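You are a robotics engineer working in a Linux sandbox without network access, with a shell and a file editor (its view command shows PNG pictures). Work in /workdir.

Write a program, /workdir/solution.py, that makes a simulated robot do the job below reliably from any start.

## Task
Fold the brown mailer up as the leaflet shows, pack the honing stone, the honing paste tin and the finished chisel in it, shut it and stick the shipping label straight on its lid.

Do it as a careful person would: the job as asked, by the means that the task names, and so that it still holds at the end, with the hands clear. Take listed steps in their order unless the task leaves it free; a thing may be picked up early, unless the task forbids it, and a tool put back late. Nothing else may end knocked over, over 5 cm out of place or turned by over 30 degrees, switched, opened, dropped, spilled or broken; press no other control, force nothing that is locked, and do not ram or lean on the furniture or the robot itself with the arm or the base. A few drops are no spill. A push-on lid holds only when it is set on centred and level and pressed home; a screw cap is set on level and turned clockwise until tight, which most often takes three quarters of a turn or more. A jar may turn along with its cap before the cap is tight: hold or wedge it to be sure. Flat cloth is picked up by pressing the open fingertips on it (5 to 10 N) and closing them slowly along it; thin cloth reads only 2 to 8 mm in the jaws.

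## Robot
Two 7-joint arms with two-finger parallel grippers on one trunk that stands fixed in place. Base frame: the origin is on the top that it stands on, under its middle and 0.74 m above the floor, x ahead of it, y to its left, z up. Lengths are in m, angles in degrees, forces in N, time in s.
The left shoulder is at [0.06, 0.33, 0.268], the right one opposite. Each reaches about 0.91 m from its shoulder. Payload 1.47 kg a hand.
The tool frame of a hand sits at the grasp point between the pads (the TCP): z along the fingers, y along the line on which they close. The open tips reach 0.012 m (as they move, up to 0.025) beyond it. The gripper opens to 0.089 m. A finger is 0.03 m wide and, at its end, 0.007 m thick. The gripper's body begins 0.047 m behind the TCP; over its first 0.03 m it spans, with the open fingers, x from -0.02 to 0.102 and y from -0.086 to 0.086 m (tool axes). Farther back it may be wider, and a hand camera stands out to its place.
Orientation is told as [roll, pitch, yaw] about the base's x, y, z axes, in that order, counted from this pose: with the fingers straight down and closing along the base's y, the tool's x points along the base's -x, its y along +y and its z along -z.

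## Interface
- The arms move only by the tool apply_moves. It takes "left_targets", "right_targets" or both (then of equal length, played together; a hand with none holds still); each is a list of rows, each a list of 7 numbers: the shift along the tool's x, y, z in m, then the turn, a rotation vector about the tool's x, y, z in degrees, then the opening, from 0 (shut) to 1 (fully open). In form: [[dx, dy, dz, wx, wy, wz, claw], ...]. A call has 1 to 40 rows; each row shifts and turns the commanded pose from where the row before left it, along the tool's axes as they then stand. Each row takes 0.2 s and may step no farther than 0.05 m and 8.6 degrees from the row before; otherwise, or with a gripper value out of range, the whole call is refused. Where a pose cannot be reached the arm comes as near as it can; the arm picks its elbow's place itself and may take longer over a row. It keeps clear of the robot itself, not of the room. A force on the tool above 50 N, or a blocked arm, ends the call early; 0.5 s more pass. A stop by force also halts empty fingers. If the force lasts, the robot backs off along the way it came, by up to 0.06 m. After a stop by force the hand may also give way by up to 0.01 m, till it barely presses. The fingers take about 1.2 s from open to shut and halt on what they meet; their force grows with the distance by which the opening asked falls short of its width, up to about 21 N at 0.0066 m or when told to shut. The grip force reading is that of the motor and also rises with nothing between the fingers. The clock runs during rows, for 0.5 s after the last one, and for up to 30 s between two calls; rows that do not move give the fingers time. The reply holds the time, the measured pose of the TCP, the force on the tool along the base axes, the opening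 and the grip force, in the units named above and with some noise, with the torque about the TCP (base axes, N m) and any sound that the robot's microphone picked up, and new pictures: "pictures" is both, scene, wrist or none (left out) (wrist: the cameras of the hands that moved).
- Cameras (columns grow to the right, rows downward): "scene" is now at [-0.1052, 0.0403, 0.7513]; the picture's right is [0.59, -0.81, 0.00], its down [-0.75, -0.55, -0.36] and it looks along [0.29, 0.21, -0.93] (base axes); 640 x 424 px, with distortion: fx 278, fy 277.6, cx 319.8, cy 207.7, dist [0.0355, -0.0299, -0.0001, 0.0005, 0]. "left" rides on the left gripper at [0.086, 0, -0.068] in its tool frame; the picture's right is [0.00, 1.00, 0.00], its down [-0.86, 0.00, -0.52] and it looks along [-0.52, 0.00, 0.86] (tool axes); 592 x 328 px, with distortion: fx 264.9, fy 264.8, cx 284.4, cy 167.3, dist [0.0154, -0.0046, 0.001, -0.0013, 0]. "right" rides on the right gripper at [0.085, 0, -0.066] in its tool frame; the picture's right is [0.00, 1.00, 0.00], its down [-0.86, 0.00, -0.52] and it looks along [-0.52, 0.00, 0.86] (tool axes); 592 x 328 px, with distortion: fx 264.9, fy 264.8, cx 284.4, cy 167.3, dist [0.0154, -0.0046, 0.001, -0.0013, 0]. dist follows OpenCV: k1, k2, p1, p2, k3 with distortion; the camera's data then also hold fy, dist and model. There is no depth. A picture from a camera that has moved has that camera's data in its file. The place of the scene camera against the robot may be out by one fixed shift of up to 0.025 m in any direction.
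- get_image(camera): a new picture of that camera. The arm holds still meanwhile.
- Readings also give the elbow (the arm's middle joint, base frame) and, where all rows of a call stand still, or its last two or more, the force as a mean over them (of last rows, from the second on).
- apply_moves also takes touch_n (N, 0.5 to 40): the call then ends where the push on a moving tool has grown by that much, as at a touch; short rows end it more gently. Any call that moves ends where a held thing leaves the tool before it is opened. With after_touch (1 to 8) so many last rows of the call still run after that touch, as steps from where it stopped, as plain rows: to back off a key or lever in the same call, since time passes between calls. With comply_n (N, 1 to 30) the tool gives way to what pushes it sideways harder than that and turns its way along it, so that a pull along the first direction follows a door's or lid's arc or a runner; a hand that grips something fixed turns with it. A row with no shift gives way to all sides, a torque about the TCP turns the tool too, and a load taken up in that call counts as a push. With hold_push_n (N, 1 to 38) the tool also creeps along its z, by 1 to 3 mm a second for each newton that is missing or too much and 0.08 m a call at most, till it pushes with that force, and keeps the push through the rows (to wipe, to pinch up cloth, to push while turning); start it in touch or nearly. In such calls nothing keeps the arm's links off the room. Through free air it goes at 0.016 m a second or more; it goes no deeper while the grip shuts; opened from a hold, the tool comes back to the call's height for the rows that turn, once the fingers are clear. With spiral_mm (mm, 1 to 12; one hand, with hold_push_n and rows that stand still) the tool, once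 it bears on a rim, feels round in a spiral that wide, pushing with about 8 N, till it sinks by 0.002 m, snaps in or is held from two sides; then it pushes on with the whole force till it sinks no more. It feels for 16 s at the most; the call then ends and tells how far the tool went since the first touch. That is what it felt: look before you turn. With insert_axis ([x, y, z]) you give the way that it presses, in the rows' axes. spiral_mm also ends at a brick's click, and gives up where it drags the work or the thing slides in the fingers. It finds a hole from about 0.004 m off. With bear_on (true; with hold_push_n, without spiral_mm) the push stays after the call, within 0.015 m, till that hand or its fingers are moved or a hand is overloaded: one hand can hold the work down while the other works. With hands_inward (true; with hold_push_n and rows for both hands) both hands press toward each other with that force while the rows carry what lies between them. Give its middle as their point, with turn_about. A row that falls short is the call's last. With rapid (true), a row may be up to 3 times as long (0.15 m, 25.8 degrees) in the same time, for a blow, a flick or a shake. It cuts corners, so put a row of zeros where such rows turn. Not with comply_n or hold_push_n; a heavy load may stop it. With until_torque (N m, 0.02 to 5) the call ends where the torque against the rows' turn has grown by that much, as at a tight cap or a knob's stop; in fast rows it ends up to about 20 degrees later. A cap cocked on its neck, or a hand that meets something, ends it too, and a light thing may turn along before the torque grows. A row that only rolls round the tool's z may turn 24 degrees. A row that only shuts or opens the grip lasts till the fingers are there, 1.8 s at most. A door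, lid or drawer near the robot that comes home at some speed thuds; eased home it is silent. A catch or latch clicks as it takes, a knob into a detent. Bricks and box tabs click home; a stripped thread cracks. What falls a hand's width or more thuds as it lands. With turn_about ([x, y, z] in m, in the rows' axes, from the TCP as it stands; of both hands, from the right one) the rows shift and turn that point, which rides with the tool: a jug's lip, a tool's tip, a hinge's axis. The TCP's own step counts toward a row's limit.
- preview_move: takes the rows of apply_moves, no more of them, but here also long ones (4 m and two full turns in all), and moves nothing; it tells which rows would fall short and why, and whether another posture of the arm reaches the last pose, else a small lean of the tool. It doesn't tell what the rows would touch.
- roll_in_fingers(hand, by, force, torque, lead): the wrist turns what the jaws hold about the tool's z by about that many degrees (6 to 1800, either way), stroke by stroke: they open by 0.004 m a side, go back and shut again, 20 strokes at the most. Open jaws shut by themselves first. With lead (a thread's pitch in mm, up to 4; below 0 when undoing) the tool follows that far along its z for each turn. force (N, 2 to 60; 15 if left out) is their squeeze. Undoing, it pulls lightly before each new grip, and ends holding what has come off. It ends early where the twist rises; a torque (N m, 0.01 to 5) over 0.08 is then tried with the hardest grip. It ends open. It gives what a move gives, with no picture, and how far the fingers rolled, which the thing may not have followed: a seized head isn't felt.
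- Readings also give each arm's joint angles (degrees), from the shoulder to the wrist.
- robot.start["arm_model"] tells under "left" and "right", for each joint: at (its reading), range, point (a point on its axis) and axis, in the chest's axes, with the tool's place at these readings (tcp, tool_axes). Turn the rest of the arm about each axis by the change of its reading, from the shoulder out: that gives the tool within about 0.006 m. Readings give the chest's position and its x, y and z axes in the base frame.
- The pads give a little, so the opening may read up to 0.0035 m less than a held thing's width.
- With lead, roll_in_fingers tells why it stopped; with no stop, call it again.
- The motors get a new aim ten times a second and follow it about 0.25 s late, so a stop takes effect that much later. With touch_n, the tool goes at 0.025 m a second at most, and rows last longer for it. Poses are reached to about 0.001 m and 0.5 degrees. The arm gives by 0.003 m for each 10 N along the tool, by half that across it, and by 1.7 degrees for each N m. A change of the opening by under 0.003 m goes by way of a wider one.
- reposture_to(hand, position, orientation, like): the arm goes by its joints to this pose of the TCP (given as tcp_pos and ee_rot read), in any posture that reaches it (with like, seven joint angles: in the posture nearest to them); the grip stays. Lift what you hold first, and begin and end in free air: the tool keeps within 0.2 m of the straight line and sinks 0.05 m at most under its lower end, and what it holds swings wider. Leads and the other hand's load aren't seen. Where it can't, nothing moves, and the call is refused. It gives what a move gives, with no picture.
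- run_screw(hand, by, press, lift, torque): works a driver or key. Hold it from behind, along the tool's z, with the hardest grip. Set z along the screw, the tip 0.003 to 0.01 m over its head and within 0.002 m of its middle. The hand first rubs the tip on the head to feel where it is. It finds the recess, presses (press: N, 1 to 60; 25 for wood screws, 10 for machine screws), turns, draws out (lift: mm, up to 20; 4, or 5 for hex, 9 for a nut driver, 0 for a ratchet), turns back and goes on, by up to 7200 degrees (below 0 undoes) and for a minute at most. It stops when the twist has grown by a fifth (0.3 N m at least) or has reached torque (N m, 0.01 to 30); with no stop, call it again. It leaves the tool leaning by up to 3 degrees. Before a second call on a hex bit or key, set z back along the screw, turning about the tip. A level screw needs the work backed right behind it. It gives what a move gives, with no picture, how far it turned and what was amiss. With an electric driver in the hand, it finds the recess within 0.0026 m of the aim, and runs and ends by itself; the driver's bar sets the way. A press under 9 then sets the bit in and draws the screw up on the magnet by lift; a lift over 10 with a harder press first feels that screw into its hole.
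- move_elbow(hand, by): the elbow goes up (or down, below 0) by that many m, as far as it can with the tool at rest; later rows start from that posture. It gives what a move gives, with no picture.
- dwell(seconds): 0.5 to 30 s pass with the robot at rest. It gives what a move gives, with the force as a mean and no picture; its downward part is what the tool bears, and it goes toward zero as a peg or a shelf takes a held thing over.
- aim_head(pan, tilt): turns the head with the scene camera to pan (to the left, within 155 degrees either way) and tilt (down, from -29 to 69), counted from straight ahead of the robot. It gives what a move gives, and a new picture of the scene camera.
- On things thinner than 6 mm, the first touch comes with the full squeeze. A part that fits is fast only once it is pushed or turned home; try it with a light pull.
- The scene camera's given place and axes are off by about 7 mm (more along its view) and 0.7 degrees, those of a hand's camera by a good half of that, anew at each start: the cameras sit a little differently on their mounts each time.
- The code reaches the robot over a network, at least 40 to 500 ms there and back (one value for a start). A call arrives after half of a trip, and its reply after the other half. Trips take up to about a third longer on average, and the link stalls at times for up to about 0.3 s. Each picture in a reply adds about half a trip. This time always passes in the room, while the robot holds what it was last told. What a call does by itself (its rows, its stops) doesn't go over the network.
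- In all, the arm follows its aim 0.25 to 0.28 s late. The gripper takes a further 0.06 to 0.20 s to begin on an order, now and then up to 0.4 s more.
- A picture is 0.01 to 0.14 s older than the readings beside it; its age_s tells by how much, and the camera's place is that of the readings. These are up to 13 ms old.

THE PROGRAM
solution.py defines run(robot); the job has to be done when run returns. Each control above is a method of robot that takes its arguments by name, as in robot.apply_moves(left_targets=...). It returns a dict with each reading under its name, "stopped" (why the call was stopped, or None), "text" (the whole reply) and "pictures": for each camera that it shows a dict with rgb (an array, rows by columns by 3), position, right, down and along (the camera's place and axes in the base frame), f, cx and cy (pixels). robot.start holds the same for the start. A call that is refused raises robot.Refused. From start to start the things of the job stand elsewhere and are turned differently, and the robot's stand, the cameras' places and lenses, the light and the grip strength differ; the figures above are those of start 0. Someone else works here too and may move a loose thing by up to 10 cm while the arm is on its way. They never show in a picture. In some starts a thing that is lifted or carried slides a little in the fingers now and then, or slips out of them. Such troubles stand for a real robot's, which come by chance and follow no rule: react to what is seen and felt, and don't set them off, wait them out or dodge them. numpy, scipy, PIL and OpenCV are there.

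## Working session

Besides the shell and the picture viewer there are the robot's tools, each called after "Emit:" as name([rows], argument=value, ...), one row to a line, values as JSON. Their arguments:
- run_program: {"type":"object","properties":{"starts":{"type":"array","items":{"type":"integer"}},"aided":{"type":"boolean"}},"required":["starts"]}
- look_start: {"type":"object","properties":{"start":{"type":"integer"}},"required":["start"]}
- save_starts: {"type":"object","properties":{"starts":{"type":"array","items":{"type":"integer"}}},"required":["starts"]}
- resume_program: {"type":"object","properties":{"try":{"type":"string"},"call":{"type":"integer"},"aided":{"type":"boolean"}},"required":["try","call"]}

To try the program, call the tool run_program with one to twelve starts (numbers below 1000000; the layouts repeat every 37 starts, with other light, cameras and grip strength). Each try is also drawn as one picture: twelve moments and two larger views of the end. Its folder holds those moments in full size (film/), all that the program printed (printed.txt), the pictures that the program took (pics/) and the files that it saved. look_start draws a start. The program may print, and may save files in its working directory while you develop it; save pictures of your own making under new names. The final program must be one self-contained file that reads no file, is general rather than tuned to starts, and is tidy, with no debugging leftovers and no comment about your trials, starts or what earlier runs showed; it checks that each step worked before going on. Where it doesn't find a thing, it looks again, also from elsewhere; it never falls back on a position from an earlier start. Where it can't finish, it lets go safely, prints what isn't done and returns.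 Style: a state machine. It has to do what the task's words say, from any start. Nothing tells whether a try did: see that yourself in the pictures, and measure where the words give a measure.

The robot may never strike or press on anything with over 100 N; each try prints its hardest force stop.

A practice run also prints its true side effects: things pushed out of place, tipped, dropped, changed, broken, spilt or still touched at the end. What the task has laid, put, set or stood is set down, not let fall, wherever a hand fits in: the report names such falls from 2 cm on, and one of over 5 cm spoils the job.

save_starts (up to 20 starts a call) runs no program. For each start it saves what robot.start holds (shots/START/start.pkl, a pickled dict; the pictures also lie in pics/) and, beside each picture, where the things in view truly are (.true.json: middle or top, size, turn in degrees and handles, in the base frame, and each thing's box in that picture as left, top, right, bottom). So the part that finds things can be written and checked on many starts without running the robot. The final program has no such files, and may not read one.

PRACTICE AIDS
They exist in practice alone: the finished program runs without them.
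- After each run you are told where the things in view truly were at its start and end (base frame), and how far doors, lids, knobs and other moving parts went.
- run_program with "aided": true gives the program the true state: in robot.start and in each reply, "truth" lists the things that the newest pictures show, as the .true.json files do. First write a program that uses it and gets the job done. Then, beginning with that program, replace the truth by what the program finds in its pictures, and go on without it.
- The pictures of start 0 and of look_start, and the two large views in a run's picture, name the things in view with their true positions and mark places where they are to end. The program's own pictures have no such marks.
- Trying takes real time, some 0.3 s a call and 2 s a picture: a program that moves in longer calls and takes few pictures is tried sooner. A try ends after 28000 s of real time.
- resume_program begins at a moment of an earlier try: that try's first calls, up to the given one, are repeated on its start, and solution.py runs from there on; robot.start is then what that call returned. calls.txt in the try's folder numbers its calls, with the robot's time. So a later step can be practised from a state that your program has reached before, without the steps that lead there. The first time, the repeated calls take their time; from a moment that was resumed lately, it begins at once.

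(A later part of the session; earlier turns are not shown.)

Emit:
run_program(starts=[1111,1112,1116,1118,1122,1123,1124,1125,1127,1130,1131,61], aided=true)

```text
start 1111: the program ran to its end; ended at 963 s after 578 calls; force stops 0; side effects: none; picture: runs/080_start1111/film.png
truly, at the start (base frame, m): brown mailer middle [0.235, 0.093, 0.002], turned 115.0 degrees; honing stone middle [0.304, -0.29, 0.009], turned -125.0 degrees; brown mailer inside top [0.231, 0.091, 0.003], turned 115.0 degrees; honing paste tin middle [0.372, -0.135, 0.011], turned -164.0 degrees; finished chisel middle [0.166, -0.137, 0.01], turned 13.0 degrees; shipping label middle [0.156, 0.507, 0.075], turned 119.0 degrees; brown mailer left inner wall middle [0.322, -0.098, 0.002], turned to -0.0 degrees (shut 90.0, open 0.0); brown mailer left front ear middle [0.373, 0.01, 0.002], turned to 0.0 degrees (shut 90.0, open 0.0); brown mailer left wall top middle [0.308, -0.066, 0.002], turned to -0.0 degrees (shut 90.0, open 0.0); brown mailer left outer wall middle [0.293, -0.035, 0.002], turned to 0.0 degrees (shut 90.0, open 0.0); brown mailer front wall middle [0.319, 0.131, 0.002], turned to 0.0 degrees (shut 90.0, open 0.0); brown mailer right front ear middle [0.263, 0.251, 0.002], turned to 0.0 degrees (shut 90.0, open 0.0); brown mailer left back ear middle [0.206, -0.066, 0.002], turned to 0.0 degrees (shut 90.0, open 0.0); brown mailer right outer wall middle [0.177, 0.22, 0.002], turned to 0.0 degrees (shut 90.0, open 0.0); brown mailer right wall top middle [0.162, 0.252, 0.002], turned to 0.0 degrees (shut 90.0, open 0.0); brown mailer right inner wall middle [0.148, 0.283, 0.002], turned to 0.0 degrees (shut 90.0, open 0.0)
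truly, at the end (base frame, m): shipping label middle [0.354, 0.186, 0.064], turned 91.0 degrees; brown mailer left wall top middle [0.359, 0.055, 0.065], turned to 85.1 degrees (shut 90.0, open 0.0); brown mailer right wall top middle [0.355, 0.266, 0.065], turned to 84.7 degrees (shut 90.0, open 0.0); brown mailer left lid wing middle [0.356, 0.063, 0.039], turned to 89.1 degrees (shut 90.0, open 0.0); brown mailer right lid wing middle [0.352, 0.258, 0.039], turned to 89.1 degrees (shut 90.0, open 0.0); brown mailer left outer wall middle [0.359, 0.052, 0.033], turned to 89.6 degrees (shut 90.0, open 0.0); brown mailer left inner wall middle [0.359, 0.059, 0.034], turned to 94.2 degrees (shut 90.0, open 0.0); brown mailer right outer wall middle [0.355, 0.269, 0.033], turned to 89.6 degrees (shut 90.0, open 0.0); brown mailer right inner wall middle [0.355, 0.262, 0.034], turned to 94.6 degrees (shut 90.0, open 0.0); brown mailer lid middle [0.354, 0.161, 0.062], turned to 94.0 degrees (shut 90.0, open 0.0); brown mailer front wall middle [0.418, 0.162, 0.033], turned to 90.8 degrees (shut 90.0, open 0.0); brown mailer tuck flap middle [0.415, 0.162, 0.032], turned to 85.3 degrees (shut 90.0, open 0.0); brown mailer back wall middle [0.295, 0.159, 0.033], turned to 88.2 degrees (shut 90.0, open 0.0)
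truly, parts that move: brown mailer left inner wall turns from 90 (shut) to 0 (open) degrees: -0 at the start, -0 to 109 on the way, 94.2 at the end; brown mailer left front ear turns from 90 (shut) to 0 (open) degrees: 0 at the start, -73 to 167 on the way, 89.6 at the end; brown mailer left wall top turns from 90 (shut) to 0 (open) degrees: -0 at the start, -0.7 to 99.1 on the way, 85.1 at the end; brown mailer left outer wall turns from 90 (shut) to 0 (open) degrees: 0 at the start, -0.5 to 90.4 on the way, 89.6 at the end; brown mailer front wall turns from 90 (shut) to 0 (open) degrees: 0 at the start, 0 to 162.5 on the way, 90.8 at the end; brown mailer right front ear turns from 90 (shut) to 0 (open) degrees: 0 at the start, -73 to 165.4 on the way, 89.6 at the end; brown mailer left back ear turns from 90 (shut) to 0 (open) degrees: 0 at the start, -2.8 to 170.8 on the way, 89.5 at the end; brown mailer right outer wall turns from 90 (shut) to 0 (open) degrees: 0 at the start, 0 to 90.4 on the way, 89.6 at the end
calls 578 cpu 71

start 1112: the program ran to its end; ended at 814 s after 476 calls; force stops 0; side effects: none; picture: runs/080_start1112/film.png
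truly, at the start (base frame, m): brown mailer middle [0.287, 0.176, 0.002], turned 71.0 degrees; honing stone middle [0.407, -0.16, 0.009], turned -162.0 degrees; brown mailer inside top [0.283, 0.177, 0.003], turned 71.0 degrees; honing paste tin middle [0.166, -0.189, 0.009], turned 15.0 degrees; finished chisel middle [0.121, -0.09, 0.01], turned -174.0 degrees; shipping label middle [0.138, 0.534, 0.075], turned 94.0 degrees; brown mailer left front ear middle [0.329, 0.021, 0.002], turned to -0.0 degrees (shut 90.0, open 0.0); brown mailer right inner wall middle [0.356, 0.373, 0.002], turned to 0.0 degrees (shut 90.0, open 0.0); brown mailer right wall top middle [0.345, 0.341, 0.002], turned to 0.0 degrees (shut 90.0, open 0.0); brown mailer front wall middle [0.374, 0.145, 0.002], turned to 0.0 degrees (shut 90.0, open 0.0); brown mailer right outer wall middle [0.333, 0.308, 0.002], turned to 0.0 degrees (shut 90.0, open 0.0); brown mailer right front ear middle [0.417, 0.27, 0.002], turned to -0.0 degrees (shut 90.0, open 0.0); brown mailer left wall top middle [0.229, 0.011, 0.002], turned to 0.0 degrees (shut 90.0, open 0.0); brown mailer left outer wall middle [0.24, 0.044, 0.002], turned to 0.0 degrees (shut 90.0, open 0.0); brown mailer left inner wall middle [0.217, -0.021, 0.002], turned to 0.0 degrees (shut 90.0, open 0.0); brown mailer right back ear middle [0.244, 0.331, 0.002], turned to 0.0 degrees (shut 90.0, open 0.0)
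truly, at the end (base frame, m): brown mailer middle [0.388, 0.154, 0.002], turned 90.0 degrees; honing stone middle [0.361, -0.203, 0.009], turned -180.0 degrees; brown mailer inside top [0.384, 0.154, 0.003], turned 90.0 degrees; honing paste tin middle [0.166, -0.189, 0.009], turned 15.0 degrees; finished chisel middle [0.338, 0.495, 0.01], turned 0.0 degrees; shipping label middle [0.138, 0.534, 0.075], turned 94.0 degrees; brown mailer left lid wing middle [0.313, 0.033, 0.124], turned to 1.0 degrees (shut 90.0, open 0.0); brown mailer right lid wing middle [0.312, 0.274, 0.124], turned to 0.1 degrees (shut 90.0, open 0.0); brown mailer right inner wall middle [0.388, 0.28, 0.066], turned to 70.9 degrees (shut 90.0, open 0.0); brown mailer left wall top middle [0.388, 0.049, 0.065], turned to 81.0 degrees (shut 90.0, open 0.0); brown mailer tuck flap middle [0.291, 0.154, 0.208], turned to -1.1 degrees (shut 90.0, open 0.0); brown mailer right wall top middle [0.387, 0.308, 0.049], turned to 39.3 degrees (shut 90.0, open 0.0); brown mailer right front ear middle [0.421, 0.259, 0.031], turned to 89.2 degrees (shut 90.0, open 0.0); brown mailer left outer wall middle [0.388, 0.045, 0.033], turned to 89.6 degrees (shut 90.0, open 0.0); brown mailer left inner wall middle [0.388, 0.052, 0.035], turned to 98.3 degrees (shut 90.0, open 0.0); brown mailer lid middle [0.313, 0.154, 0.123], turned to -14.0 degrees (shut 90.0, open 0.0)
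truly, parts that move: brown mailer left front ear turns from 90 (shut) to 0 (open) degrees: -0 at the start, -74.9 to 168.1 on the way, 89.6 at the end; brown mailer right inner wall turns from 90 (shut) to 0 (open) degrees: 0 at the start, 0 to 118.8 on the way, 70.9 at the end; brown mailer right wall top turns from 90 (shut) to 0 (open) degrees: 0 at the start, 0 to 72.1 on the way, 39.3 at the end; brown mailer front wall turns from 90 (shut) to 0 (open) degrees: 0 at the start, 0 to 162.9 on the way, 90.6 at the end; brown mailer right outer wall turns from 90 (shut) to 0 (open) degrees: 0 at the start, 0 to 90.6 on the way, 44.1 at the end; brown mailer right front ear turns from 90 (shut) to 0 (open) degrees: -0 at the start, -74.9 to 165.5 on the way, 89.2 at the end; brown mailer left wall top turns from 90 (shut) to 0 (open) degrees: 0 at the start, -0.7 to 92.1 on the way, 81 at the end; brown mailer left outer wall turns from 90 (shut) to 0 (open) degrees: 0 at the start, -0.5 to 90.4 on the way, 89.6 at the end
calls 476 cpu 62 trouble: a side has sprung open | trouble: a side would not roll in | trouble: a side would not roll in | trouble: a side would not roll in | trouble: the tabs of a side did not reach their slots | trouble: a side would not roll in | gave up at the step: fold_side 1 | not done: folding the mailer up | not done: packing the honing stone | not done: packing the honing paste tin | not done: packing t

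start 1116: the program ran to its end; ended at 781 s after 562 calls; force stops 0; side effects: none; picture: runs/080_start1116/film.png
truly, at the start (base frame, m): brown mailer middle [0.213, -0.167, 0.002], turned 85.0 degrees; honing stone middle [0.105, -0.613, 0.009], turned 50.0 degrees; brown mailer inside top [0.209, -0.166, 0.003], turned 85.0 degrees; honing paste tin middle [0.304, -0.721, 0.009], turned 176.0 degrees; finished chisel middle [0.177, -0.487, 0.01], turned 21.0 degrees; shipping label middle [0.213, 0.191, 0.075], turned 92.0 degrees; brown mailer right front ear middle [0.317, -0.044, 0.002], turned to -0.0 degrees (shut 90.0, open 0.0); brown mailer front wall middle [0.305, -0.175, 0.002], turned to 0.0 degrees (shut 90.0, open 0.0); brown mailer right wall top middle [0.229, 0.007, 0.002], turned to 0.0 degrees (shut 90.0, open 0.0); brown mailer right outer wall middle [0.226, -0.027, 0.002], turned to 0.0 degrees (shut 90.0, open 0.0); brown mailer right inner wall middle [0.233, 0.042, 0.002], turned to 0.0 degrees (shut 90.0, open 0.0); maple dowel middle [0.137, -1.022, 0.033], turned 90.0 degrees
truly, at the end (base frame, m): shipping label middle [0.268, -0.019, 0.064], turned 118.0 degrees; brown mailer left wall top middle [0.332, -0.133, 0.065], turned to 82.4 degrees (shut 90.0, open 0.0); brown mailer left lid wing middle [0.325, -0.128, 0.039], turned to 89.1 degrees (shut 90.0, open 0.0); brown mailer left outer wall middle [0.333, -0.136, 0.033], turned to 89.6 degrees (shut 90.0, open 0.0); brown mailer left inner wall middle [0.33, -0.13, 0.034], turned to 96.9 degrees (shut 90.0, open 0.0); brown mailer right wall top middle [0.233, 0.053, 0.065], turned to 87.5 degrees (shut 90.0, open 0.0); brown mailer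 front wall middle [0.337, -0.011, 0.033], turned to 88.9 degrees (shut 90.0, open 0.0); brown mailer right front ear middle [0.264, 0.069, 0.032], turned to 89.5 degrees (shut 90.0, open 0.0); brown mailer tuck flap middle [0.333, -0.013, 0.032], turned to 85.6 degrees (shut 90.0, open 0.0); brown mailer lid middle [0.28, -0.042, 0.062], turned to 93.7 degrees (shut 90.0, open 0.0); brown mailer right lid wing middle [0.234, 0.044, 0.039], turned to 89.1 degrees (shut 90.0, open 0.0); brown mailer right inner wall middle [0.235, 0.049, 0.034], turned to 91.8 degrees (shut 90.0, open 0.0); brown mailer right outer wall middle [0.232, 0.056, 0.033], turned to 89.6 degrees (shut 90.0, open 0.0); brown mailer back wall middle [0.227, -0.069, 0.033], turned to 88.5 degrees (shut 90.0, open 0.0); label feeder middle [0.18, 0.19, 0.038], turned 92.0 degrees
truly, parts that move: brown mailer right front ear turns from 90 (shut) to 0 (open) degrees: -0 at the start, -65.9 to 167.3 on the way, 89.5 at the end; brown mailer front wall turns from 90 (shut) to 0 (open) degrees: 0 at the start, 0 to 161.1 on the way, 88.9 at the end; brown mailer right wall top turns from 90 (shut) to 0 (open) degrees: 0 at the start, -0.6 to 99.4 on the way, 87.5 at the end; brown mailer right outer wall turns from 90 (shut) to 0 (open) degrees: 0 at the start, -0.1 to 90.4 on the way, 89.6 at the end; brown mailer right inner wall turns from 90 (shut) to 0 (open) degrees: 0 at the start, 0 to 108.7 on the way, 91.8 at the end; brown mailer left inner wall turns from 90 (shut) to 0 (open) degrees: 0 at the start, 0 to 107.8 on the way, 96.9 at the end; brown mailer left front ear turns from 90 (shut) to 0 (open) degrees: -0 at the start, -65.9 to 167.2 on the way, 89.5 at the end; brown mailer left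 wall top turns from 90 (shut) to 0 (open) degrees: 0 at the start, 0 to 99.2 on the way, 82.4 at the end
calls 562 cpu 88

start 1118: the program ran to its end; ended at 983 s after 604 calls; force stops 0; side effects: none; picture: runs/080_start1118/film.png
truly, at the start (base frame, m): brown mailer middle [0.231, 0.17, 0.002], turned 118.0 degrees; honing stone middle [0.13, -0.204, 0.009], turned 6.0 degrees; brown mailer inside top [0.227, 0.168, 0.003], turned 118.0 degrees; honing paste tin middle [0.28, -0.258, 0.009], turned 125.0 degrees; finished chisel middle [0.196, -0.118, 0.01], turned 174.0 degrees; shipping label middle [0.085, 0.523, 0.075], turned 109.0 degrees; brown mailer front wall middle [0.313, 0.214, 0.002], turned to 0.0 degrees (shut 90.0, open 0.0); brown mailer left inner wall middle [0.331, -0.014, 0.002], turned to 0.0 degrees (shut 90.0, open 0.0); brown mailer left wall top middle [0.314, 0.016, 0.002], turned to 0.0 degrees (shut 90.0, open 0.0); brown mailer right front ear middle [0.248, 0.33, 0.002], turned to -0.0 degrees (shut 90.0, open 0.0); brown mailer left outer wall middle [0.298, 0.047, 0.002], turned to 0.0 degrees (shut 90.0, open 0.0); brown mailer left front ear middle [0.375, 0.097, 0.002], turned to -0.0 degrees (shut 90.0, open 0.0); brown mailer left back ear middle [0.213, 0.01, 0.002], turned to 0.0 degrees (shut 90.0, open 0.0); brown mailer right outer wall middle [0.164, 0.293, 0.002], turned to 0.0 degrees (shut 90.0, open 0.0); brown mailer right wall top middle [0.148, 0.324, 0.002], turned to 0.0 degrees (shut 90.0, open 0.0); brown mailer right inner wall middle [0.131, 0.354, 0.002], turned to 0.0 degrees (shut 90.0, open 0.0)
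truly, at the end (base frame, m): shipping label middle [0.307, 0.185, 0.064], turned 92.0 degrees; brown mailer left wall top middle [0.314, 0.055, 0.065], turned to 84.4 degrees (shut 90.0, open 0.0); brown mailer right wall top middle [0.309, 0.266, 0.065], turned to 84.0 degrees (shut 90.0, open 0.0); brown mailer left lid wing middle [0.31, 0.063, 0.039], turned to 89.1 degrees (shut 90.0, open 0.0); brown mailer right lid wing middle [0.306, 0.258, 0.039], turned to 89.1 degrees (shut 90.0, open 0.0); brown mailer left outer wall middle [0.315, 0.052, 0.033], turned to 89.6 degrees (shut 90.0, open 0.0); brown mailer left inner wall middle [0.314, 0.059, 0.034], turned to 94.9 degrees (shut 90.0, open 0.0); brown mailer right outer wall middle [0.309, 0.269, 0.033], turned to 89.6 degrees (shut 90.0, open 0.0); brown mailer right inner wall middle [0.309, 0.262, 0.034], turned to 95.3 degrees (shut 90.0, open 0.0); brown mailer lid middle [0.308, 0.16, 0.062], turned to 94.3 degrees (shut 90.0, open 0.0); brown mailer front wall middle [0.373, 0.162, 0.033], turned to 90.2 degrees (shut 90.0, open 0.0); brown mailer tuck flap middle [0.369, 0.162, 0.032], turned to 85.0 degrees (shut 90.0, open 0.0); brown mailer back wall middle [0.249, 0.159, 0.033], turned to 87.9 degrees (shut 90.0, open 0.0)
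truly, parts that move: brown mailer front wall turns from 90 (shut) to 0 (open) degrees: 0 at the start, 0 to 161.9 on the way, 90.2 at the end; brown mailer left inner wall turns from 90 (shut) to 0 (open) degrees: 0 at the start, 0 to 108.8 on the way, 94.9 at the end; brown mailer left wall top turns from 90 (shut) to 0 (open) degrees: 0 at the start, -0.6 to 98.2 on the way, 84.4 at the end; brown mailer right front ear turns from 90 (shut) to 0 (open) degrees: -0 at the start, -70.3 to 164.4 on the way, 89.5 at the end; brown mailer left outer wall turns from 90 (shut) to 0 (open) degrees: 0 at the start, -0.1 to 90.4 on the way, 89.6 at the end; brown mailer left front ear turns from 90 (shut) to 0 (open) degrees: -0 at the start, -70.3 to 167.3 on the way, 89.5 at the end; brown mailer left back ear turns from 90 (shut) to 0 (open) degrees: 0 at the start, -3.5 to 171 on the way, 89.8 at the end; brown mailer right outer wall turns from 90 (shut) to 0 (open) degrees: 0 at the start, 0 to 90.4 on the way, 89.6 at the end
calls 604 cpu 75 trouble: a move ended early: stopped (right hand): the held thing left

start 1122: the program ran to its end; ended at 789 s after 554 calls; force stops 0; side effects: none; picture: runs/080_start1122/film.png
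truly, at the start (base frame, m): brown mailer middle [0.27, 0.108, 0.002], turned 91.0 degrees; honing stone middle [0.118, -0.136, 0.009], turned -94.0 degrees; brown mailer inside top [0.266, 0.108, 0.003], turned 91.0 degrees; honing paste tin middle [0.273, -0.35, 0.009], turned -53.0 degrees; finished chisel middle [0.355, -0.15, 0.01], turned -85.0 degrees; shipping label middle [0.258, 0.521, 0.075], turned 118.0 degrees; brown mailer right front ear middle [0.359, 0.242, 0.002], turned to -0.0 degrees (shut 90.0, open 0.0); brown mailer left front ear middle [0.364, -0.023, 0.002], turned to -0.0 degrees (shut 90.0, open 0.0); brown mailer left inner wall middle [0.273, -0.101, 0.002], turned to 0.0 degrees (shut 90.0, open 0.0); brown mailer right outer wall middle [0.268, 0.248, 0.002], turned to 0.0 degrees (shut 90.0, open 0.0); brown mailer right wall top middle [0.267, 0.283, 0.002], turned to 0.0 degrees (shut 90.0, open 0.0); brown mailer left wall top middle [0.273, -0.067, 0.002], turned to 0.0 degrees (shut 90.0, open 0.0); brown mailer right inner wall middle [0.266, 0.317, 0.002], turned to 0.0 degrees (shut 90.0, open 0.0); brown mailer left outer wall middle [0.272, -0.032, 0.002], turned to 0.0 degrees (shut 90.0, open 0.0); brown mailer front wall middle [0.363, 0.11, 0.002], turned to 0.0 degrees (shut 90.0, open 0.0); brown mailer right back ear middle [0.176, 0.239, 0.002], turned to 0.0 degrees (shut 90.0, open 0.0)
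truly, at the end (base frame, m): shipping label middle [0.363, 0.185, 0.064], turned 90.0 degrees; brown mailer left wall top middle [0.367, 0.055, 0.065], turned to 86.0 degrees (shut 90.0, open 0.0); brown mailer right wall top middle [0.364, 0.266, 0.065], turned to 85.0 degrees (shut 90.0, open 0.0); brown mailer left lid wing middle [0.362, 0.063, 0.039], turned to 89.1 degrees (shut 90.0, open 0.0); brown mailer right lid wing middle [0.359, 0.258, 0.039], turned to 89.1 degrees (shut 90.0, open 0.0); brown mailer left outer wall middle [0.367, 0.052, 0.033], turned to 89.6 degrees (shut 90.0, open 0.0); brown mailer right outer wall middle [0.363, 0.269, 0.033], turned to 89.6 degrees (shut 90.0, open 0.0); brown mailer left inner wall middle [0.367, 0.059, 0.034], turned to 93.3 degrees (shut 90.0, open 0.0); brown mailer right inner wall middle [0.364, 0.262, 0.034], turned to 94.3 degrees (shut 90.0, open 0.0); brown mailer lid middle [0.36, 0.16, 0.062], turned to 95.3 degrees (shut 90.0, open 0.0); brown mailer front wall middle [0.427, 0.161, 0.033], turned to 89.0 degrees (shut 90.0, open 0.0); brown mailer tuck flap middle [0.422, 0.161, 0.032], turned to 83.8 degrees (shut 90.0, open 0.0); brown mailer back wall middle [0.302, 0.159, 0.033], turned to 86.9 degrees (shut 90.0, open 0.0); label feeder middle [0.229, 0.505, 0.038], turned 118.0 degrees
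truly, parts that move: brown mailer right front ear turns from 90 (shut) to 0 (open) degrees: -0 at the start, -63.8 to 166.4 on the way, 89.5 at the end; brown mailer left front ear turns from 90 (shut) to 0 (open) degrees: -0 at the start, -63.8 to 166.2 on the way, 89.5 at the end; brown mailer left inner wall turns from 90 (shut) to 0 (open) degrees: 0 at the start, 0 to 108.6 on the way, 93.3 at the end; brown mailer right outer wall turns from 90 (shut) to 0 (open) degrees: 0 at the start, 0 to 90.4 on the way, 89.6 at the end; brown mailer right wall top turns from 90 (shut) to 0 (open) degrees: 0 at the start, 0 to 99.1 on the way, 85 at the end; brown mailer left wall top turns from 90 (shut) to 0 (open) degrees: 0 at the start, -0.6 to 99 on the way, 86 at the end; brown mailer right inner wall turns from 90 (shut) to 0 (open) degrees: 0 at the start, 0 to 107.3 on the way, 94.3 at the end; brown mailer left outer wall turns from 90 (shut) to 0 (open) degrees: 0 at the start, -0.1 to 90.5 on the way, 89.6 at the end
calls 554 cpu 71

start 1123: the program ran to its end; ended at 778 s after 541 calls; force stops 0; side effects: none; picture: runs/080_start1123/film.png
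truly, at the start (base frame, m): brown mailer middle [0.254, -0.261, 0.002], turned 53.0 degrees; honing stone middle [0.215, -0.671, 0.009], turned -165.0 degrees; brown mailer inside top [0.251, -0.258, 0.003], turned 53.0 degrees; honing paste tin middle [0.344, -0.461, 0.009], turned -6.0 degrees; finished chisel middle [0.208, -0.536, 0.01], turned 102.0 degrees; shipping label middle [0.182, 0.086, 0.075], turned 77.0 degrees; brown mailer right inner wall middle [0.379, -0.093, 0.002], turned to 0.0 degrees (shut 90.0, open 0.0); brown mailer right wall top middle [0.359, -0.121, 0.002], turned to 0.0 degrees (shut 90.0, open 0.0); brown mailer right outer wall middle [0.338, -0.148, 0.002], turned to 0.0 degrees (shut 90.0, open 0.0); brown mailer right front ear middle [0.407, -0.209, 0.002], turned to -0.0 degrees (shut 90.0, open 0.0); brown mailer right back ear middle [0.26, -0.1, 0.002], turned to 0.0 degrees (shut 90.0, open 0.0); brown mailer right lid wing middle [0.178, -0.053, 0.002], turned to 0.0 degrees (shut 90.0, open 0.0); label feeder middle [0.15, 0.093, 0.038], turned 77.0 degrees; brown mailer front wall middle [0.328, -0.316, 0.002], turned to 0.0 degrees (shut 90.0, open 0.0); brown mailer back wall middle [0.179, -0.205, 0.002], turned to -0.0 degrees (shut 90.0, open 0.0)
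truly, at the end (base frame, m): shipping label middle [0.386, -0.099, 0.064], turned 98.0 degrees; brown mailer left wall top middle [0.406, -0.228, 0.065], turned to 83.0 degrees (shut 90.0, open 0.0); brown mailer right wall top middle [0.374, -0.02, 0.064], turned to 92.1 degrees (shut 90.0, open 0.0); brown mailer left lid wing middle [0.403, -0.221, 0.039], turned to 89.1 degrees (shut 90.0, open 0.0); brown mailer left outer wall middle [0.407, -0.231, 0.033], turned to 89.6 degrees (shut 90.0, open 0.0); brown mailer left inner wall middle [0.406, -0.224, 0.034], turned to 96.3 degrees (shut 90.0, open 0.0); brown mailer right lid wing middle [0.373, -0.028, 0.039], turned to 89.0 degrees (shut 90.0, open 0.0); brown mailer right outer wall middle [0.374, -0.017, 0.033], turned to 89.6 degrees (shut 90.0, open 0.0); brown mailer right inner wall middle [0.375, -0.024, 0.033], turned to 87.3 degrees (shut 90.0, open 0.0); brown mailer lid middle [0.388, -0.124, 0.062], turned to 92.7 degrees (shut 90.0, open 0.0); brown mailer front wall middle [0.452, -0.115, 0.033], turned to 88.7 degrees (shut 90.0, open 0.0); brown mailer tuck flap middle [0.448, -0.115, 0.032], turned to 86.7 degrees (shut 90.0, open 0.0); brown mailer back wall middle [0.329, -0.134, 0.033], turned to 89.6 degrees (shut 90.0, open 0.0); label feeder middle [0.15, 0.093, 0.038], turned 77.0 degrees
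truly, parts that move: brown mailer right inner wall turns from 90 (shut) to 0 (open) degrees: 0 at the start, 0 to 108.6 on the way, 87.3 at the end; brown mailer right wall top turns from 90 (shut) to 0 (open) degrees: 0 at the start, -0.7 to 99 on the way, 92.1 at the end; brown mailer right outer wall turns from 90 (shut) to 0 (open) degrees: 0 at the start, -0.4 to 90.4 on the way, 89.6 at the end; brown mailer right front ear turns from 90 (shut) to 0 (open) degrees: -0 at the start, -65.8 to 164.9 on the way, 89.5 at the end; brown mailer right back ear turns from 90 (shut) to 0 (open) degrees: 0 at the start, -3.5 to 166.9 on the way, 89.5 at the end; brown mailer right lid wing turns from 90 (shut) to 0 (open) degrees: 0 at the start, 0 to 157.9 on the way, 89 at the end; brown mailer front wall turns from 90 (shut) to 0 (open) degrees: 0 at the start, 0 to 161 on the way, 88.7 at the end; brown mailer back wall turns from 90 (shut) to 0 (open) degrees: -0 at the start, -0 to 138.1 on the way, 89.6 at the end
calls 541 cpu 60

start 1124: the program ran to its end; ended at 1049 s after 636 calls; force stops 0; side effects: none; picture: runs/080_start1124/film.png
truly, at the start (base frame, m): brown mailer middle [0.263, -0.183, 0.002], turned 94.0 degrees; honing stone middle [0.176, -0.418, 0.009], turned 134.0 degrees; brown mailer inside top [0.259, -0.183, 0.003], turned 94.0 degrees; honing paste tin middle [0.203, -0.529, 0.009], turned 24.0 degrees; finished chisel middle [0.326, -0.555, 0.01], turned -80.0 degrees; shipping label middle [0.035, 0.137, 0.075], turned 67.0 degrees; brown mailer right front ear middle [0.345, -0.044, 0.002], turned to -0.0 degrees (shut 90.0, open 0.0); maple dowel middle [0.137, -0.922, 0.033], turned 90.0 degrees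; brown mailer front wall middle [0.356, -0.176, 0.002], turned to 0.0 degrees (shut 90.0, open 0.0); maple dowel middle [0.137, -0.964, 0.033], turned 90.0 degrees; brown mailer right outer wall middle [0.253, -0.043, 0.002], turned to 0.0 degrees (shut 90.0, open 0.0); brown mailer right wall top middle [0.251, -0.008, 0.002], turned to 0.0 degrees (shut 90.0, open 0.0); brown mailer right inner wall middle [0.248, 0.026, 0.002], turned to 0.0 degrees (shut 90.0, open 0.0); maple dowel middle [0.137, -1.006, 0.033], turned 90.0 degrees; dowel rack middle [0.137, -0.985, 0.011], turned 90.0 degrees; maple dowel middle [0.137, -1.048, 0.033], turned 90.0 degrees
truly, at the end (base frame, m): shipping label middle [0.301, -0.094, 0.064], turned 88.0 degrees; brown mailer right wall top middle [0.309, -0.014, 0.065], turned to 82.8 degrees (shut 90.0, open 0.0); brown mailer left wall top middle [0.3, -0.224, 0.065], turned to 83.5 degrees (shut 90.0, open 0.0); brown mailer right lid wing middle [0.305, -0.022, 0.039], turned to 89.1 degrees (shut 90.0, open 0.0); brown mailer right outer wall middle [0.309, -0.011, 0.033], turned to 89.6 degrees (shut 90.0, open 0.0); brown mailer right inner wall middle [0.309, -0.018, 0.034], turned to 96.5 degrees (shut 90.0, open 0.0); brown mailer left lid wing middle [0.297, -0.216, 0.039], turned to 89.1 degrees (shut 90.0, open 0.0); brown mailer left outer wall middle [0.3, -0.228, 0.033], turned to 89.6 degrees (shut 90.0, open 0.0); brown mailer left inner wall middle [0.301, -0.22, 0.034], turned to 95.8 degrees (shut 90.0, open 0.0); brown mailer lid middle [0.301, -0.119, 0.062], turned to 94.1 degrees (shut 90.0, open 0.0); brown mailer front wall middle [0.366, -0.122, 0.033], turned to 90.2 degrees (shut 90.0, open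 0.0); brown mailer tuck flap middle [0.362, -0.121, 0.032], turned to 85.2 degrees (shut 90.0, open 0.0); brown mailer back wall middle [0.242, -0.117, 0.033], turned to 88.1 degrees (shut 90.0, open 0.0)
truly, parts that move: brown mailer right front ear turns from 90 (shut) to 0 (open) degrees: -0 at the start, -70.1 to 163 on the way, 89.5 at the end; brown mailer front wall turns from 90 (shut) to 0 (open) degrees: 0 at the start, 0 to 161.7 on the way, 90.2 at the end; brown mailer right outer wall turns from 90 (shut) to 0 (open) degrees: 0 at the start, -0.1 to 90.4 on the way, 89.6 at the end; brown mailer right wall top turns from 90 (shut) to 0 (open) degrees: 0 at the start, -0.6 to 97.9 on the way, 82.8 at the end; brown mailer right inner wall turns from 90 (shut) to 0 (open) degrees: 0 at the start, 0 to 108.9 on the way, 96.5 at the end; brown mailer left inner wall turns from 90 (shut) to 0 (open) degrees: 0 at the start, 0 to 109 on the way, 95.8 at the end; brown mailer left wall top turns from 90 (shut) to 0 (open) degrees: 0 at the start, 0 to 98.3 on the way, 83.5 at the end; brown mailer left front ear turns from 90 (shut) to 0 (open) degrees: -0 at the start, -70.1 to 164.1 on the way, 89.5 at the end
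calls 636 cpu 74 trouble: the front wall did not come up

start 1125: the program ran to its end; ended at 943 s after 623 calls; force stops 1, the hardest at 50 N; side effects: none; picture: runs/080_start1125/film.png
truly, at the start (base frame, m): brown mailer middle [0.237, 0.201, 0.002], turned 74.0 degrees; honing stone middle [0.032, -0.202, 0.009], turned -32.0 degrees; brown mailer inside top [0.233, 0.202, 0.003], turned 74.0 degrees; honing paste tin middle [0.273, -0.227, 0.009], turned 37.0 degrees; finished chisel middle [0.193, -0.101, 0.01], turned 21.0 degrees; shipping label middle [0.033, 0.541, 0.075], turned 115.0 degrees; brown mailer left front ear middle [0.288, 0.048, 0.002], turned to -0.0 degrees (shut 90.0, open 0.0); brown mailer front wall middle [0.326, 0.175, 0.002], turned to 0.0 degrees (shut 90.0, open 0.0); brown mailer right inner wall middle [0.295, 0.402, 0.002], turned to 0.0 degrees (shut 90.0, open 0.0); brown mailer right wall top middle [0.285, 0.369, 0.002], turned to 0.0 degrees (shut 90.0, open 0.0); brown mailer right front ear middle [0.362, 0.303, 0.002], turned to -0.0 degrees (shut 90.0, open 0.0); brown mailer left outer wall middle [0.198, 0.066, 0.002], turned to 0.0 degrees (shut 90.0, open 0.0); brown mailer right outer wall middle [0.276, 0.335, 0.002], turned to 0.0 degrees (shut 90.0, open 0.0); brown mailer left wall top middle [0.188, 0.033, 0.002], turned to 0.0 degrees (shut 90.0, open 0.0); brown mailer left inner wall middle [0.179, 0.0, 0.002], turned to 0.0 degrees (shut 90.0, open 0.0); brown mailer left back ear middle [0.112, 0.099, 0.002], turned to 0.0 degrees (shut 90.0, open 0.0)
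truly, at the end (base frame, m): shipping label middle [0.308, 0.188, 0.064], turned 91.0 degrees; brown mailer left wall top middle [0.314, 0.057, 0.065], turned to 84.4 degrees (shut 90.0, open 0.0); brown mailer right wall top middle [0.309, 0.267, 0.065], turned to 84.4 degrees (shut 90.0, open 0.0); brown mailer left lid wing middle [0.311, 0.065, 0.039], turned to 89.1 degrees (shut 90.0, open 0.0); brown mailer right lid wing middle [0.306, 0.259, 0.039], turned to 89.1 degrees (shut 90.0, open 0.0); brown mailer left outer wall middle [0.314, 0.054, 0.033], turned to 89.6 degrees (shut 90.0, open 0.0); brown mailer left inner wall middle [0.314, 0.061, 0.034], turned to 94.9 degrees (shut 90.0, open 0.0); brown mailer right outer wall middle [0.308, 0.271, 0.033], turned to 89.6 degrees (shut 90.0, open 0.0); brown mailer right inner wall middle [0.309, 0.264, 0.034], turned to 95.0 degrees (shut 90.0, open 0.0); brown mailer lid middle [0.308, 0.162, 0.062], turned to 93.4 degrees (shut 90.0, open 0.0); brown mailer front wall middle [0.373, 0.164, 0.033], turned to 90.0 degrees (shut 90.0, open 0.0); brown mailer tuck flap middle [0.369, 0.164, 0.032], turned to 85.9 degrees (shut 90.0, open 0.0); brown mailer back wall middle [0.249, 0.161, 0.033], turned to 88.8 degrees (shut 90.0, open 0.0)
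truly, parts that move: brown mailer left front ear turns from 90 (shut) to 0 (open) degrees: -0 at the start, -69.1 to 168.1 on the way, 89.5 at the end; brown mailer front wall turns from 90 (shut) to 0 (open) degrees: 0 at the start, 0 to 161.7 on the way, 90 at the end; brown mailer right inner wall turns from 90 (shut) to 0 (open) degrees: 0 at the start, 0 to 108.6 on the way, 95 at the end; brown mailer right wall top turns from 90 (shut) to 0 (open) degrees: 0 at the start, 0 to 96.6 on the way, 84.4 at the end; brown mailer right front ear turns from 90 (shut) to 0 (open) degrees: -0 at the start, -69.1 to 166.5 on the way, 89.5 at the end; brown mailer left outer wall turns from 90 (shut) to 0 (open) degrees: 0 at the start, -0.5 to 90.4 on the way, 89.6 at the end; brown mailer right outer wall turns from 90 (shut) to 0 (open) degrees: 0 at the start, 0 to 90.4 on the way, 89.6 at the end; brown mailer left wall top turns from 90 (shut) to 0 (open) degrees: 0 at the start, -0.6 to 96.9 on the way, 84.4 at the end
calls 623 cpu 75 trouble: a move ended early: stopped in row 3 (right hand): the force

start 1127: the program ran to its end; ended at 937 s after 614 calls; force stops 0; side effects: none; picture: runs/080_start1127/film.png
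truly, at the start (base frame, m): brown mailer middle [0.175, 0.077, 0.002], turned 90.0 degrees; honing stone middle [0.254, -0.266, 0.009], turned -151.0 degrees; brown mailer inside top [0.171, 0.077, 0.003], turned 90.0 degrees; honing paste tin middle [0.24, -0.409, 0.009], turned -148.0 degrees; finished chisel middle [0.207, -0.193, 0.01], turned -176.0 degrees; shipping label middle [0.253, 0.489, 0.075], turned 66.0 degrees; brown mailer front wall middle [0.267, 0.077, 0.002], turned to 0.0 degrees (shut 90.0, open 0.0); brown mailer right front ear middle [0.266, 0.209, 0.002], turned to -0.0 degrees (shut 90.0, open 0.0); brown mailer left front ear middle [0.266, -0.056, 0.002], turned to -0.0 degrees (shut 90.0, open 0.0); brown mailer left inner wall middle [0.175, -0.133, 0.002], turned to 0.0 degrees (shut 90.0, open 0.0); brown mailer right outer wall middle [0.175, 0.217, 0.002], turned to 0.0 degrees (shut 90.0, open 0.0); brown mailer left wall top middle [0.175, -0.098, 0.002], turned to 0.0 degrees (shut 90.0, open 0.0); brown mailer right wall top middle [0.175, 0.251, 0.002], turned to 0.0 degrees (shut 90.0, open 0.0); brown mailer left outer wall middle [0.175, -0.063, 0.002], turned to 0.0 degrees (shut 90.0, open 0.0); brown mailer right inner wall middle [0.175, 0.286, 0.002], turned to 0.0 degrees (shut 90.0, open 0.0); brown mailer back wall middle [0.081, 0.077, 0.002], turned to -0.0 degrees (shut 90.0, open 0.0)
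truly, at the end (base frame, m): shipping label middle [0.306, 0.188, 0.064], turned 91.0 degrees; brown mailer left wall top middle [0.311, 0.058, 0.065], turned to 84.3 degrees (shut 90.0, open 0.0); brown mailer right wall top middle [0.309, 0.268, 0.065], turned to 84.2 degrees (shut 90.0, open 0.0); brown mailer left lid wing middle [0.306, 0.065, 0.039], turned to 89.1 degrees (shut 90.0, open 0.0); brown mailer right lid wing middle [0.305, 0.26, 0.039], turned to 89.1 degrees (shut 90.0, open 0.0); brown mailer left outer wall middle [0.311, 0.054, 0.033], turned to 89.6 degrees (shut 90.0, open 0.0); brown mailer right outer wall middle [0.309, 0.271, 0.033], turned to 89.6 degrees (shut 90.0, open 0.0); brown mailer left inner wall middle [0.31, 0.061, 0.034], turned to 95.1 degrees (shut 90.0, open 0.0); brown mailer right inner wall middle [0.309, 0.264, 0.034], turned to 95.1 degrees (shut 90.0, open 0.0); brown mailer lid middle [0.305, 0.163, 0.062], turned to 95.0 degrees (shut 90.0, open 0.0); brown mailer front wall middle [0.371, 0.163, 0.033], turned to 90.4 degrees (shut 90.0, open 0.0); brown mailer tuck flap middle [0.367, 0.163, 0.032], turned to 84.3 degrees (shut 90.0, open 0.0); brown mailer back wall middle [0.247, 0.162, 0.033], turned to 87.2 degrees (shut 90.0, open 0.0); label feeder middle [0.223, 0.502, 0.038], turned 66.0 degrees
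truly, parts that move: brown mailer front wall turns from 90 (shut) to 0 (open) degrees: 0 at the start, 0 to 162.2 on the way, 90.4 at the end; brown mailer right front ear turns from 90 (shut) to 0 (open) degrees: -0 at the start, -71.3 to 165.7 on the way, 89.5 at the end; brown mailer left front ear turns from 90 (shut) to 0 (open) degrees: -0 at the start, -71.3 to 165.4 on the way, 89.5 at the end; brown mailer left inner wall turns from 90 (shut) to 0 (open) degrees: 0 at the start, 0 to 108.8 on the way, 95.1 at the end; brown mailer right outer wall turns from 90 (shut) to 0 (open) degrees: 0 at the start, 0 to 90.4 on the way, 89.6 at the end; brown mailer left wall top turns from 90 (shut) to 0 (open) degrees: 0 at the start, -0.6 to 96.5 on the way, 84.3 at the end; brown mailer right wall top turns from 90 (shut) to 0 (open) degrees: 0 at the start, 0 to 94.6 on the way, 84.2 at the end; brown mailer left outer wall turns from 90 (shut) to 0 (open) degrees: 0 at the start, -0.3 to 90.4 on the way, 89.6 at the end
calls 614 cpu 80 trouble: a move ended early: stopped (left hand): the held thing left

start 1130: the program ran to its end; ended at 833 s after 578 calls; force stops 0; side effects: none; picture: runs/080_start1130/film.png
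truly, at the start (base frame, m): brown mailer middle [0.268, -0.003, 0.002], turned 86.0 degrees; honing stone middle [0.172, -0.372, 0.009], turned -8.0 degrees; brown mailer inside top [0.264, -0.003, 0.003], turned 86.0 degrees; honing paste tin middle [0.327, -0.415, 0.009], turned 118.0 degrees; finished chisel middle [0.038, -0.178, 0.01], turned 62.0 degrees; shipping label middle [0.269, 0.491, 0.075], turned 130.0 degrees; maple dowel middle [0.187, -0.722, 0.033], turned 90.0 degrees; maple dowel middle [0.187, -0.764, 0.033], turned 90.0 degrees; maple dowel middle [0.187, -0.806, 0.033], turned 90.0 degrees; dowel rack middle [0.187, -0.785, 0.011], turned 90.0 degrees; maple dowel middle [0.187, -0.848, 0.033], turned 90.0 degrees; brown mailer front wall middle [0.361, -0.01, 0.002], turned to 0.0 degrees (shut 90.0, open 0.0); brown mailer right front ear middle [0.37, 0.122, 0.002], turned to -0.0 degrees (shut 90.0, open 0.0); brown mailer left front ear middle [0.35, -0.142, 0.002], turned to -0.0 degrees (shut 90.0, open 0.0); brown mailer right outer wall middle [0.279, 0.136, 0.002], turned to 0.0 degrees (shut 90.0, open 0.0); brown mailer right wall top middle [0.281, 0.171, 0.002], turned to 0.0 degrees (shut 90.0, open 0.0)
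truly, at the end (base frame, m): shipping label middle [0.366, 0.188, 0.064], turned 90.0 degrees; brown mailer right wall top middle [0.368, 0.27, 0.065], turned to 85.4 degrees (shut 90.0, open 0.0); brown mailer left wall top middle [0.369, 0.059, 0.065], turned to 86.3 degrees (shut 90.0, open 0.0); brown mailer right lid wing middle [0.364, 0.262, 0.039], turned to 89.1 degrees (shut 90.0, open 0.0); brown mailer right outer wall middle [0.368, 0.273, 0.033], turned to 89.6 degrees (shut 90.0, open 0.0); brown mailer right inner wall middle [0.368, 0.266, 0.034], turned to 93.9 degrees (shut 90.0, open 0.0); brown mailer left lid wing middle [0.364, 0.067, 0.039], turned to 89.1 degrees (shut 90.0, open 0.0); brown mailer left outer wall middle [0.369, 0.056, 0.033], turned to 89.6 degrees (shut 90.0, open 0.0); brown mailer left inner wall middle [0.369, 0.063, 0.034], turned to 93.1 degrees (shut 90.0, open 0.0); brown mailer lid middle [0.364, 0.165, 0.062], turned to 94.7 degrees (shut 90.0, open 0.0); brown mailer front wall middle [0.43, 0.165, 0.033], turned to 89.2 degrees (shut 90.0, open 0.0); brown mailer tuck flap middle [0.425, 0.165, 0.032], turned to 84.5 degrees (shut 90.0, open 0.0); brown mailer back wall middle [0.306, 0.164, 0.033], turned to 87.5 degrees (shut 90.0, open 0.0); label feeder middle [0.243, 0.47, 0.038], turned 130.0 degrees
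truly, parts that move: brown mailer front wall turns from 90 (shut) to 0 (open) degrees: 0 at the start, 0 to 160.2 on the way, 89.2 at the end; brown mailer right front ear turns from 90 (shut) to 0 (open) degrees: -0 at the start, -62.3 to 165 on the way, 89.5 at the end; brown mailer left front ear turns from 90 (shut) to 0 (open) degrees: -0 at the start, -62.3 to 166.7 on the way, 89.5 at the end; brown mailer right outer wall turns from 90 (shut) to 0 (open) degrees: 0 at the start, 0 to 90.4 on the way, 89.6 at the end; brown mailer right wall top turns from 90 (shut) to 0 (open) degrees: 0 at the start, 0 to 98.2 on the way, 85.4 at the end; brown mailer left outer wall turns from 90 (shut) to 0 (open) degrees: 0 at the start, -0.5 to 90.4 on the way, 89.6 at the end; brown mailer left wall top turns from 90 (shut) to 0 (open) degrees: 0 at the start, -0.7 to 97.5 on the way, 86.3 at the end; brown mailer back wall turns from 90 (shut) to 0 (open) degrees: -0 at the start, -0.1 to 138.2 on the way, 87.5 at the end
calls 578 cpu 73

start 1131: the program ran to its end; ended at 960 s after 595 calls; force stops 1, the hardest at 50 N; side effects: none; picture: runs/080_start1131/film.png
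truly, at the start (base frame, m): brown mailer middle [0.244, -0.3, 0.002], turned 83.0 degrees; honing stone middle [0.119, -0.72, 0.009], turned -95.0 degrees; brown mailer inside top [0.24, -0.3, 0.003], turned 83.0 degrees; honing paste tin middle [0.283, -0.717, 0.009], turned -59.0 degrees; finished chisel middle [0.016, -0.49, 0.01], turned 160.0 degrees; shipping label middle [0.166, 0.148, 0.075], turned 61.0 degrees; brown mailer right front ear middle [0.35, -0.18, 0.002], turned to -0.0 degrees (shut 90.0, open 0.0); brown mailer right inner wall middle [0.268, -0.093, 0.002], turned to 0.0 degrees (shut 90.0, open 0.0); brown mailer right wall top middle [0.264, -0.127, 0.002], turned to 0.0 degrees (shut 90.0, open 0.0); brown mailer left inner wall middle [0.219, -0.508, 0.002], turned to 0.0 degrees (shut 90.0, open 0.0); maple dowel middle [0.137, -1.022, 0.033], turned 90.0 degrees; brown mailer right outer wall middle [0.26, -0.161, 0.002], turned to 0.0 degrees (shut 90.0, open 0.0); brown mailer left wall top middle [0.223, -0.474, 0.002], turned to 0.0 degrees (shut 90.0, open 0.0); brown mailer left back ear middle [0.137, -0.421, 0.002], turned to 0.0 degrees (shut 90.0, open 0.0); maple dowel middle [0.137, -1.064, 0.033], turned 90.0 degrees; brown mailer left outer wall middle [0.227, -0.439, 0.002], turned to 0.0 degrees (shut 90.0, open 0.0)
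truly, at the end (base frame, m): shipping label middle [0.273, -0.058, 0.064], turned 118.0 degrees; brown mailer left wall top middle [0.337, -0.171, 0.065], turned to 81.9 degrees (shut 90.0, open 0.0); brown mailer left lid wing middle [0.332, -0.165, 0.039], turned to 89.1 degrees (shut 90.0, open 0.0); brown mailer left outer wall middle [0.339, -0.174, 0.033], turned to 89.6 degrees (shut 90.0, open 0.0); brown mailer left inner wall middle [0.335, -0.168, 0.034], turned to 97.4 degrees (shut 90.0, open 0.0); brown mailer right wall top middle [0.236, 0.014, 0.065], turned to 83.0 degrees (shut 90.0, open 0.0); brown mailer front wall middle [0.341, -0.049, 0.033], turned to 89.9 degrees (shut 90.0, open 0.0); brown mailer right front ear middle [0.266, 0.03, 0.032], turned to 89.5 degrees (shut 90.0, open 0.0); brown mailer tuck flap middle [0.338, -0.051, 0.032], turned to 87.0 degrees (shut 90.0, open 0.0); brown mailer lid middle [0.285, -0.08, 0.062], turned to 92.4 degrees (shut 90.0, open 0.0); brown mailer right lid wing middle [0.238, 0.006, 0.039], turned to 89.1 degrees (shut 90.0, open 0.0); brown mailer right inner wall middle [0.238, 0.01, 0.034], turned to 96.3 degrees (shut 90.0, open 0.0); brown mailer right outer wall middle [0.235, 0.016, 0.033], turned to 89.6 degrees (shut 90.0, open 0.0); brown mailer back wall middle [0.233, -0.108, 0.033], turned to 89.8 degrees (shut 90.0, open 0.0); label feeder middle [0.138, 0.164, 0.038], turned 61.0 degrees
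truly, parts that move: brown mailer right front ear turns from 90 (shut) to 0 (open) degrees: -0 at the start, -68.9 to 167 on the way, 89.5 at the end; brown mailer right inner wall turns from 90 (shut) to 0 (open) degrees: 0 at the start, 0 to 108.9 on the way, 96.3 at the end; brown mailer right wall top turns from 90 (shut) to 0 (open) degrees: 0 at the start, -0.6 to 92.5 on the way, 83 at the end; brown mailer left inner wall turns from 90 (shut) to 0 (open) degrees: 0 at the start, 0 to 108.1 on the way, 97.4 at the end; brown mailer right outer wall turns from 90 (shut) to 0 (open) degrees: 0 at the start, -0.1 to 90.5 on the way, 89.6 at the end; brown mailer left wall top turns from 90 (shut) to 0 (open) degrees: 0 at the start, 0 to 91.8 on the way, 81.9 at the end; brown mailer left back ear turns from 90 (shut) to 0 (open) degrees: 0 at the start, -0.9 to 169.9 on the way, 89.5 at the end; brown mailer left outer wall turns from 90 (shut) to 0 (open) degrees: 0 at the start, 0 to 90.4 on the way, 89.6 at the end
calls 595 cpu 88 trouble: a move ended early: stopped in row 5 (left hand): the force o

start 61: the program ran to its end; ended at 828 s after 563 calls; force stops 0; side effects: none; picture: runs/080_start61/film.png
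truly, at the start (base frame, m): brown mailer middle [0.269, -0.115, 0.002], turned 87.0 degrees; honing stone middle [0.231, -0.566, 0.009], turned 176.0 degrees; brown mailer inside top [0.265, -0.115, 0.003], turned 87.0 degrees; honing paste tin middle [0.366, -0.405, 0.009], turned 167.0 degrees; finished chisel middle [0.191, -0.469, 0.01], turned 39.0 degrees; shipping label middle [0.157, 0.146, 0.075], turned 56.0 degrees; brown mailer right front ear middle [0.369, 0.011, 0.002], turned to -0.0 degrees (shut 90.0, open 0.0); brown mailer front wall middle [0.362, -0.121, 0.002], turned to 0.0 degrees (shut 90.0, open 0.0); brown mailer right outer wall middle [0.278, 0.025, 0.002], turned to 0.0 degrees (shut 90.0, open 0.0); brown mailer right wall top middle [0.28, 0.059, 0.002], turned to 0.0 degrees (shut 90.0, open 0.0); brown mailer right inner wall middle [0.282, 0.094, 0.002], turned to 0.0 degrees (shut 90.0, open 0.0); brown mailer right back ear middle [0.186, 0.023, 0.002], turned to 0.0 degrees (shut 90.0, open 0.0); maple dowel middle [0.187, -0.972, 0.033], turned 90.0 degrees; brown mailer left front ear middle [0.353, -0.253, 0.002], turned to -0.0 degrees (shut 90.0, open 0.0); brown mailer back wall middle [0.176, -0.109, 0.002], turned to -0.0 degrees (shut 90.0, open 0.0); brown mailer left outer wall middle [0.261, -0.255, 0.002], turned to 0.0 degrees (shut 90.0, open 0.0)
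truly, at the end (base frame, m): shipping label middle [0.325, -0.135, 0.064], turned 106.0 degrees; brown mailer left wall top middle [0.372, -0.26, 0.065], turned to 80.4 degrees (shut 90.0, open 0.0); brown mailer right wall top middle [0.303, -0.061, 0.065], turned to 83.2 degrees (shut 90.0, open 0.0); brown mailer left lid wing middle [0.369, -0.253, 0.039], turned to 89.1 degrees (shut 90.0, open 0.0); brown mailer left outer wall middle [0.373, -0.263, 0.033], turned to 89.6 degrees (shut 90.0, open 0.0); brown mailer left inner wall middle [0.371, -0.256, 0.035], turned to 98.9 degrees (shut 90.0, open 0.0); brown mailer right lid wing middle [0.304, -0.069, 0.039], turned to 89.1 degrees (shut 90.0, open 0.0); brown mailer front wall middle [0.396, -0.14, 0.033], turned to 89.4 degrees (shut 90.0, open 0.0); brown mailer lid middle [0.336, -0.161, 0.062], turned to 92.0 degrees (shut 90.0, open 0.0); brown mailer right inner wall middle [0.304, -0.065, 0.034], turned to 96.1 degrees (shut 90.0, open 0.0); brown mailer tuck flap middle [0.393, -0.141, 0.032], turned to 87.5 degrees (shut 90.0, open 0.0); brown mailer right outer wall middle [0.301, -0.058, 0.033], turned to 89.6 degrees (shut 90.0, open 0.0); brown mailer back wall middle [0.28, -0.181, 0.033], turned to 90.3 degrees (shut 90.0, open 0.0); label feeder middle [0.129, 0.165, 0.038], turned 56.0 degrees
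truly, parts that move: brown mailer right front ear turns from 90 (shut) to 0 (open) degrees: -0 at the start, -65.7 to 165.5 on the way, 89.5 at the end; brown mailer front wall turns from 90 (shut) to 0 (open) degrees: 0 at the start, 0 to 161 on the way, 89.4 at the end; brown mailer right outer wall turns from 90 (shut) to 0 (open) degrees: 0 at the start, -0.1 to 90.4 on the way, 89.6 at the end; brown mailer right wall top turns from 90 (shut) to 0 (open) degrees: 0 at the start, -0.6 to 92 on the way, 83.2 at the end; brown mailer right inner wall turns from 90 (shut) to 0 (open) degrees: 0 at the start, 0 to 109 on the way, 96.1 at the end; brown mailer right back ear turns from 90 (shut) to 0 (open) degrees: 0 at the start, -3.7 to 166.8 on the way, 89.5 at the end; brown mailer left front ear turns from 90 (shut) to 0 (open) degrees: -0 at the start, -65.7 to 164.9 on the way, 89.5 at the end; brown mailer back wall turns from 90 (shut) to 0 (open) degrees: -0 at the start, -1.7 to 138.3 on the way, 90.3 at the end
calls 563 cpu 68
```

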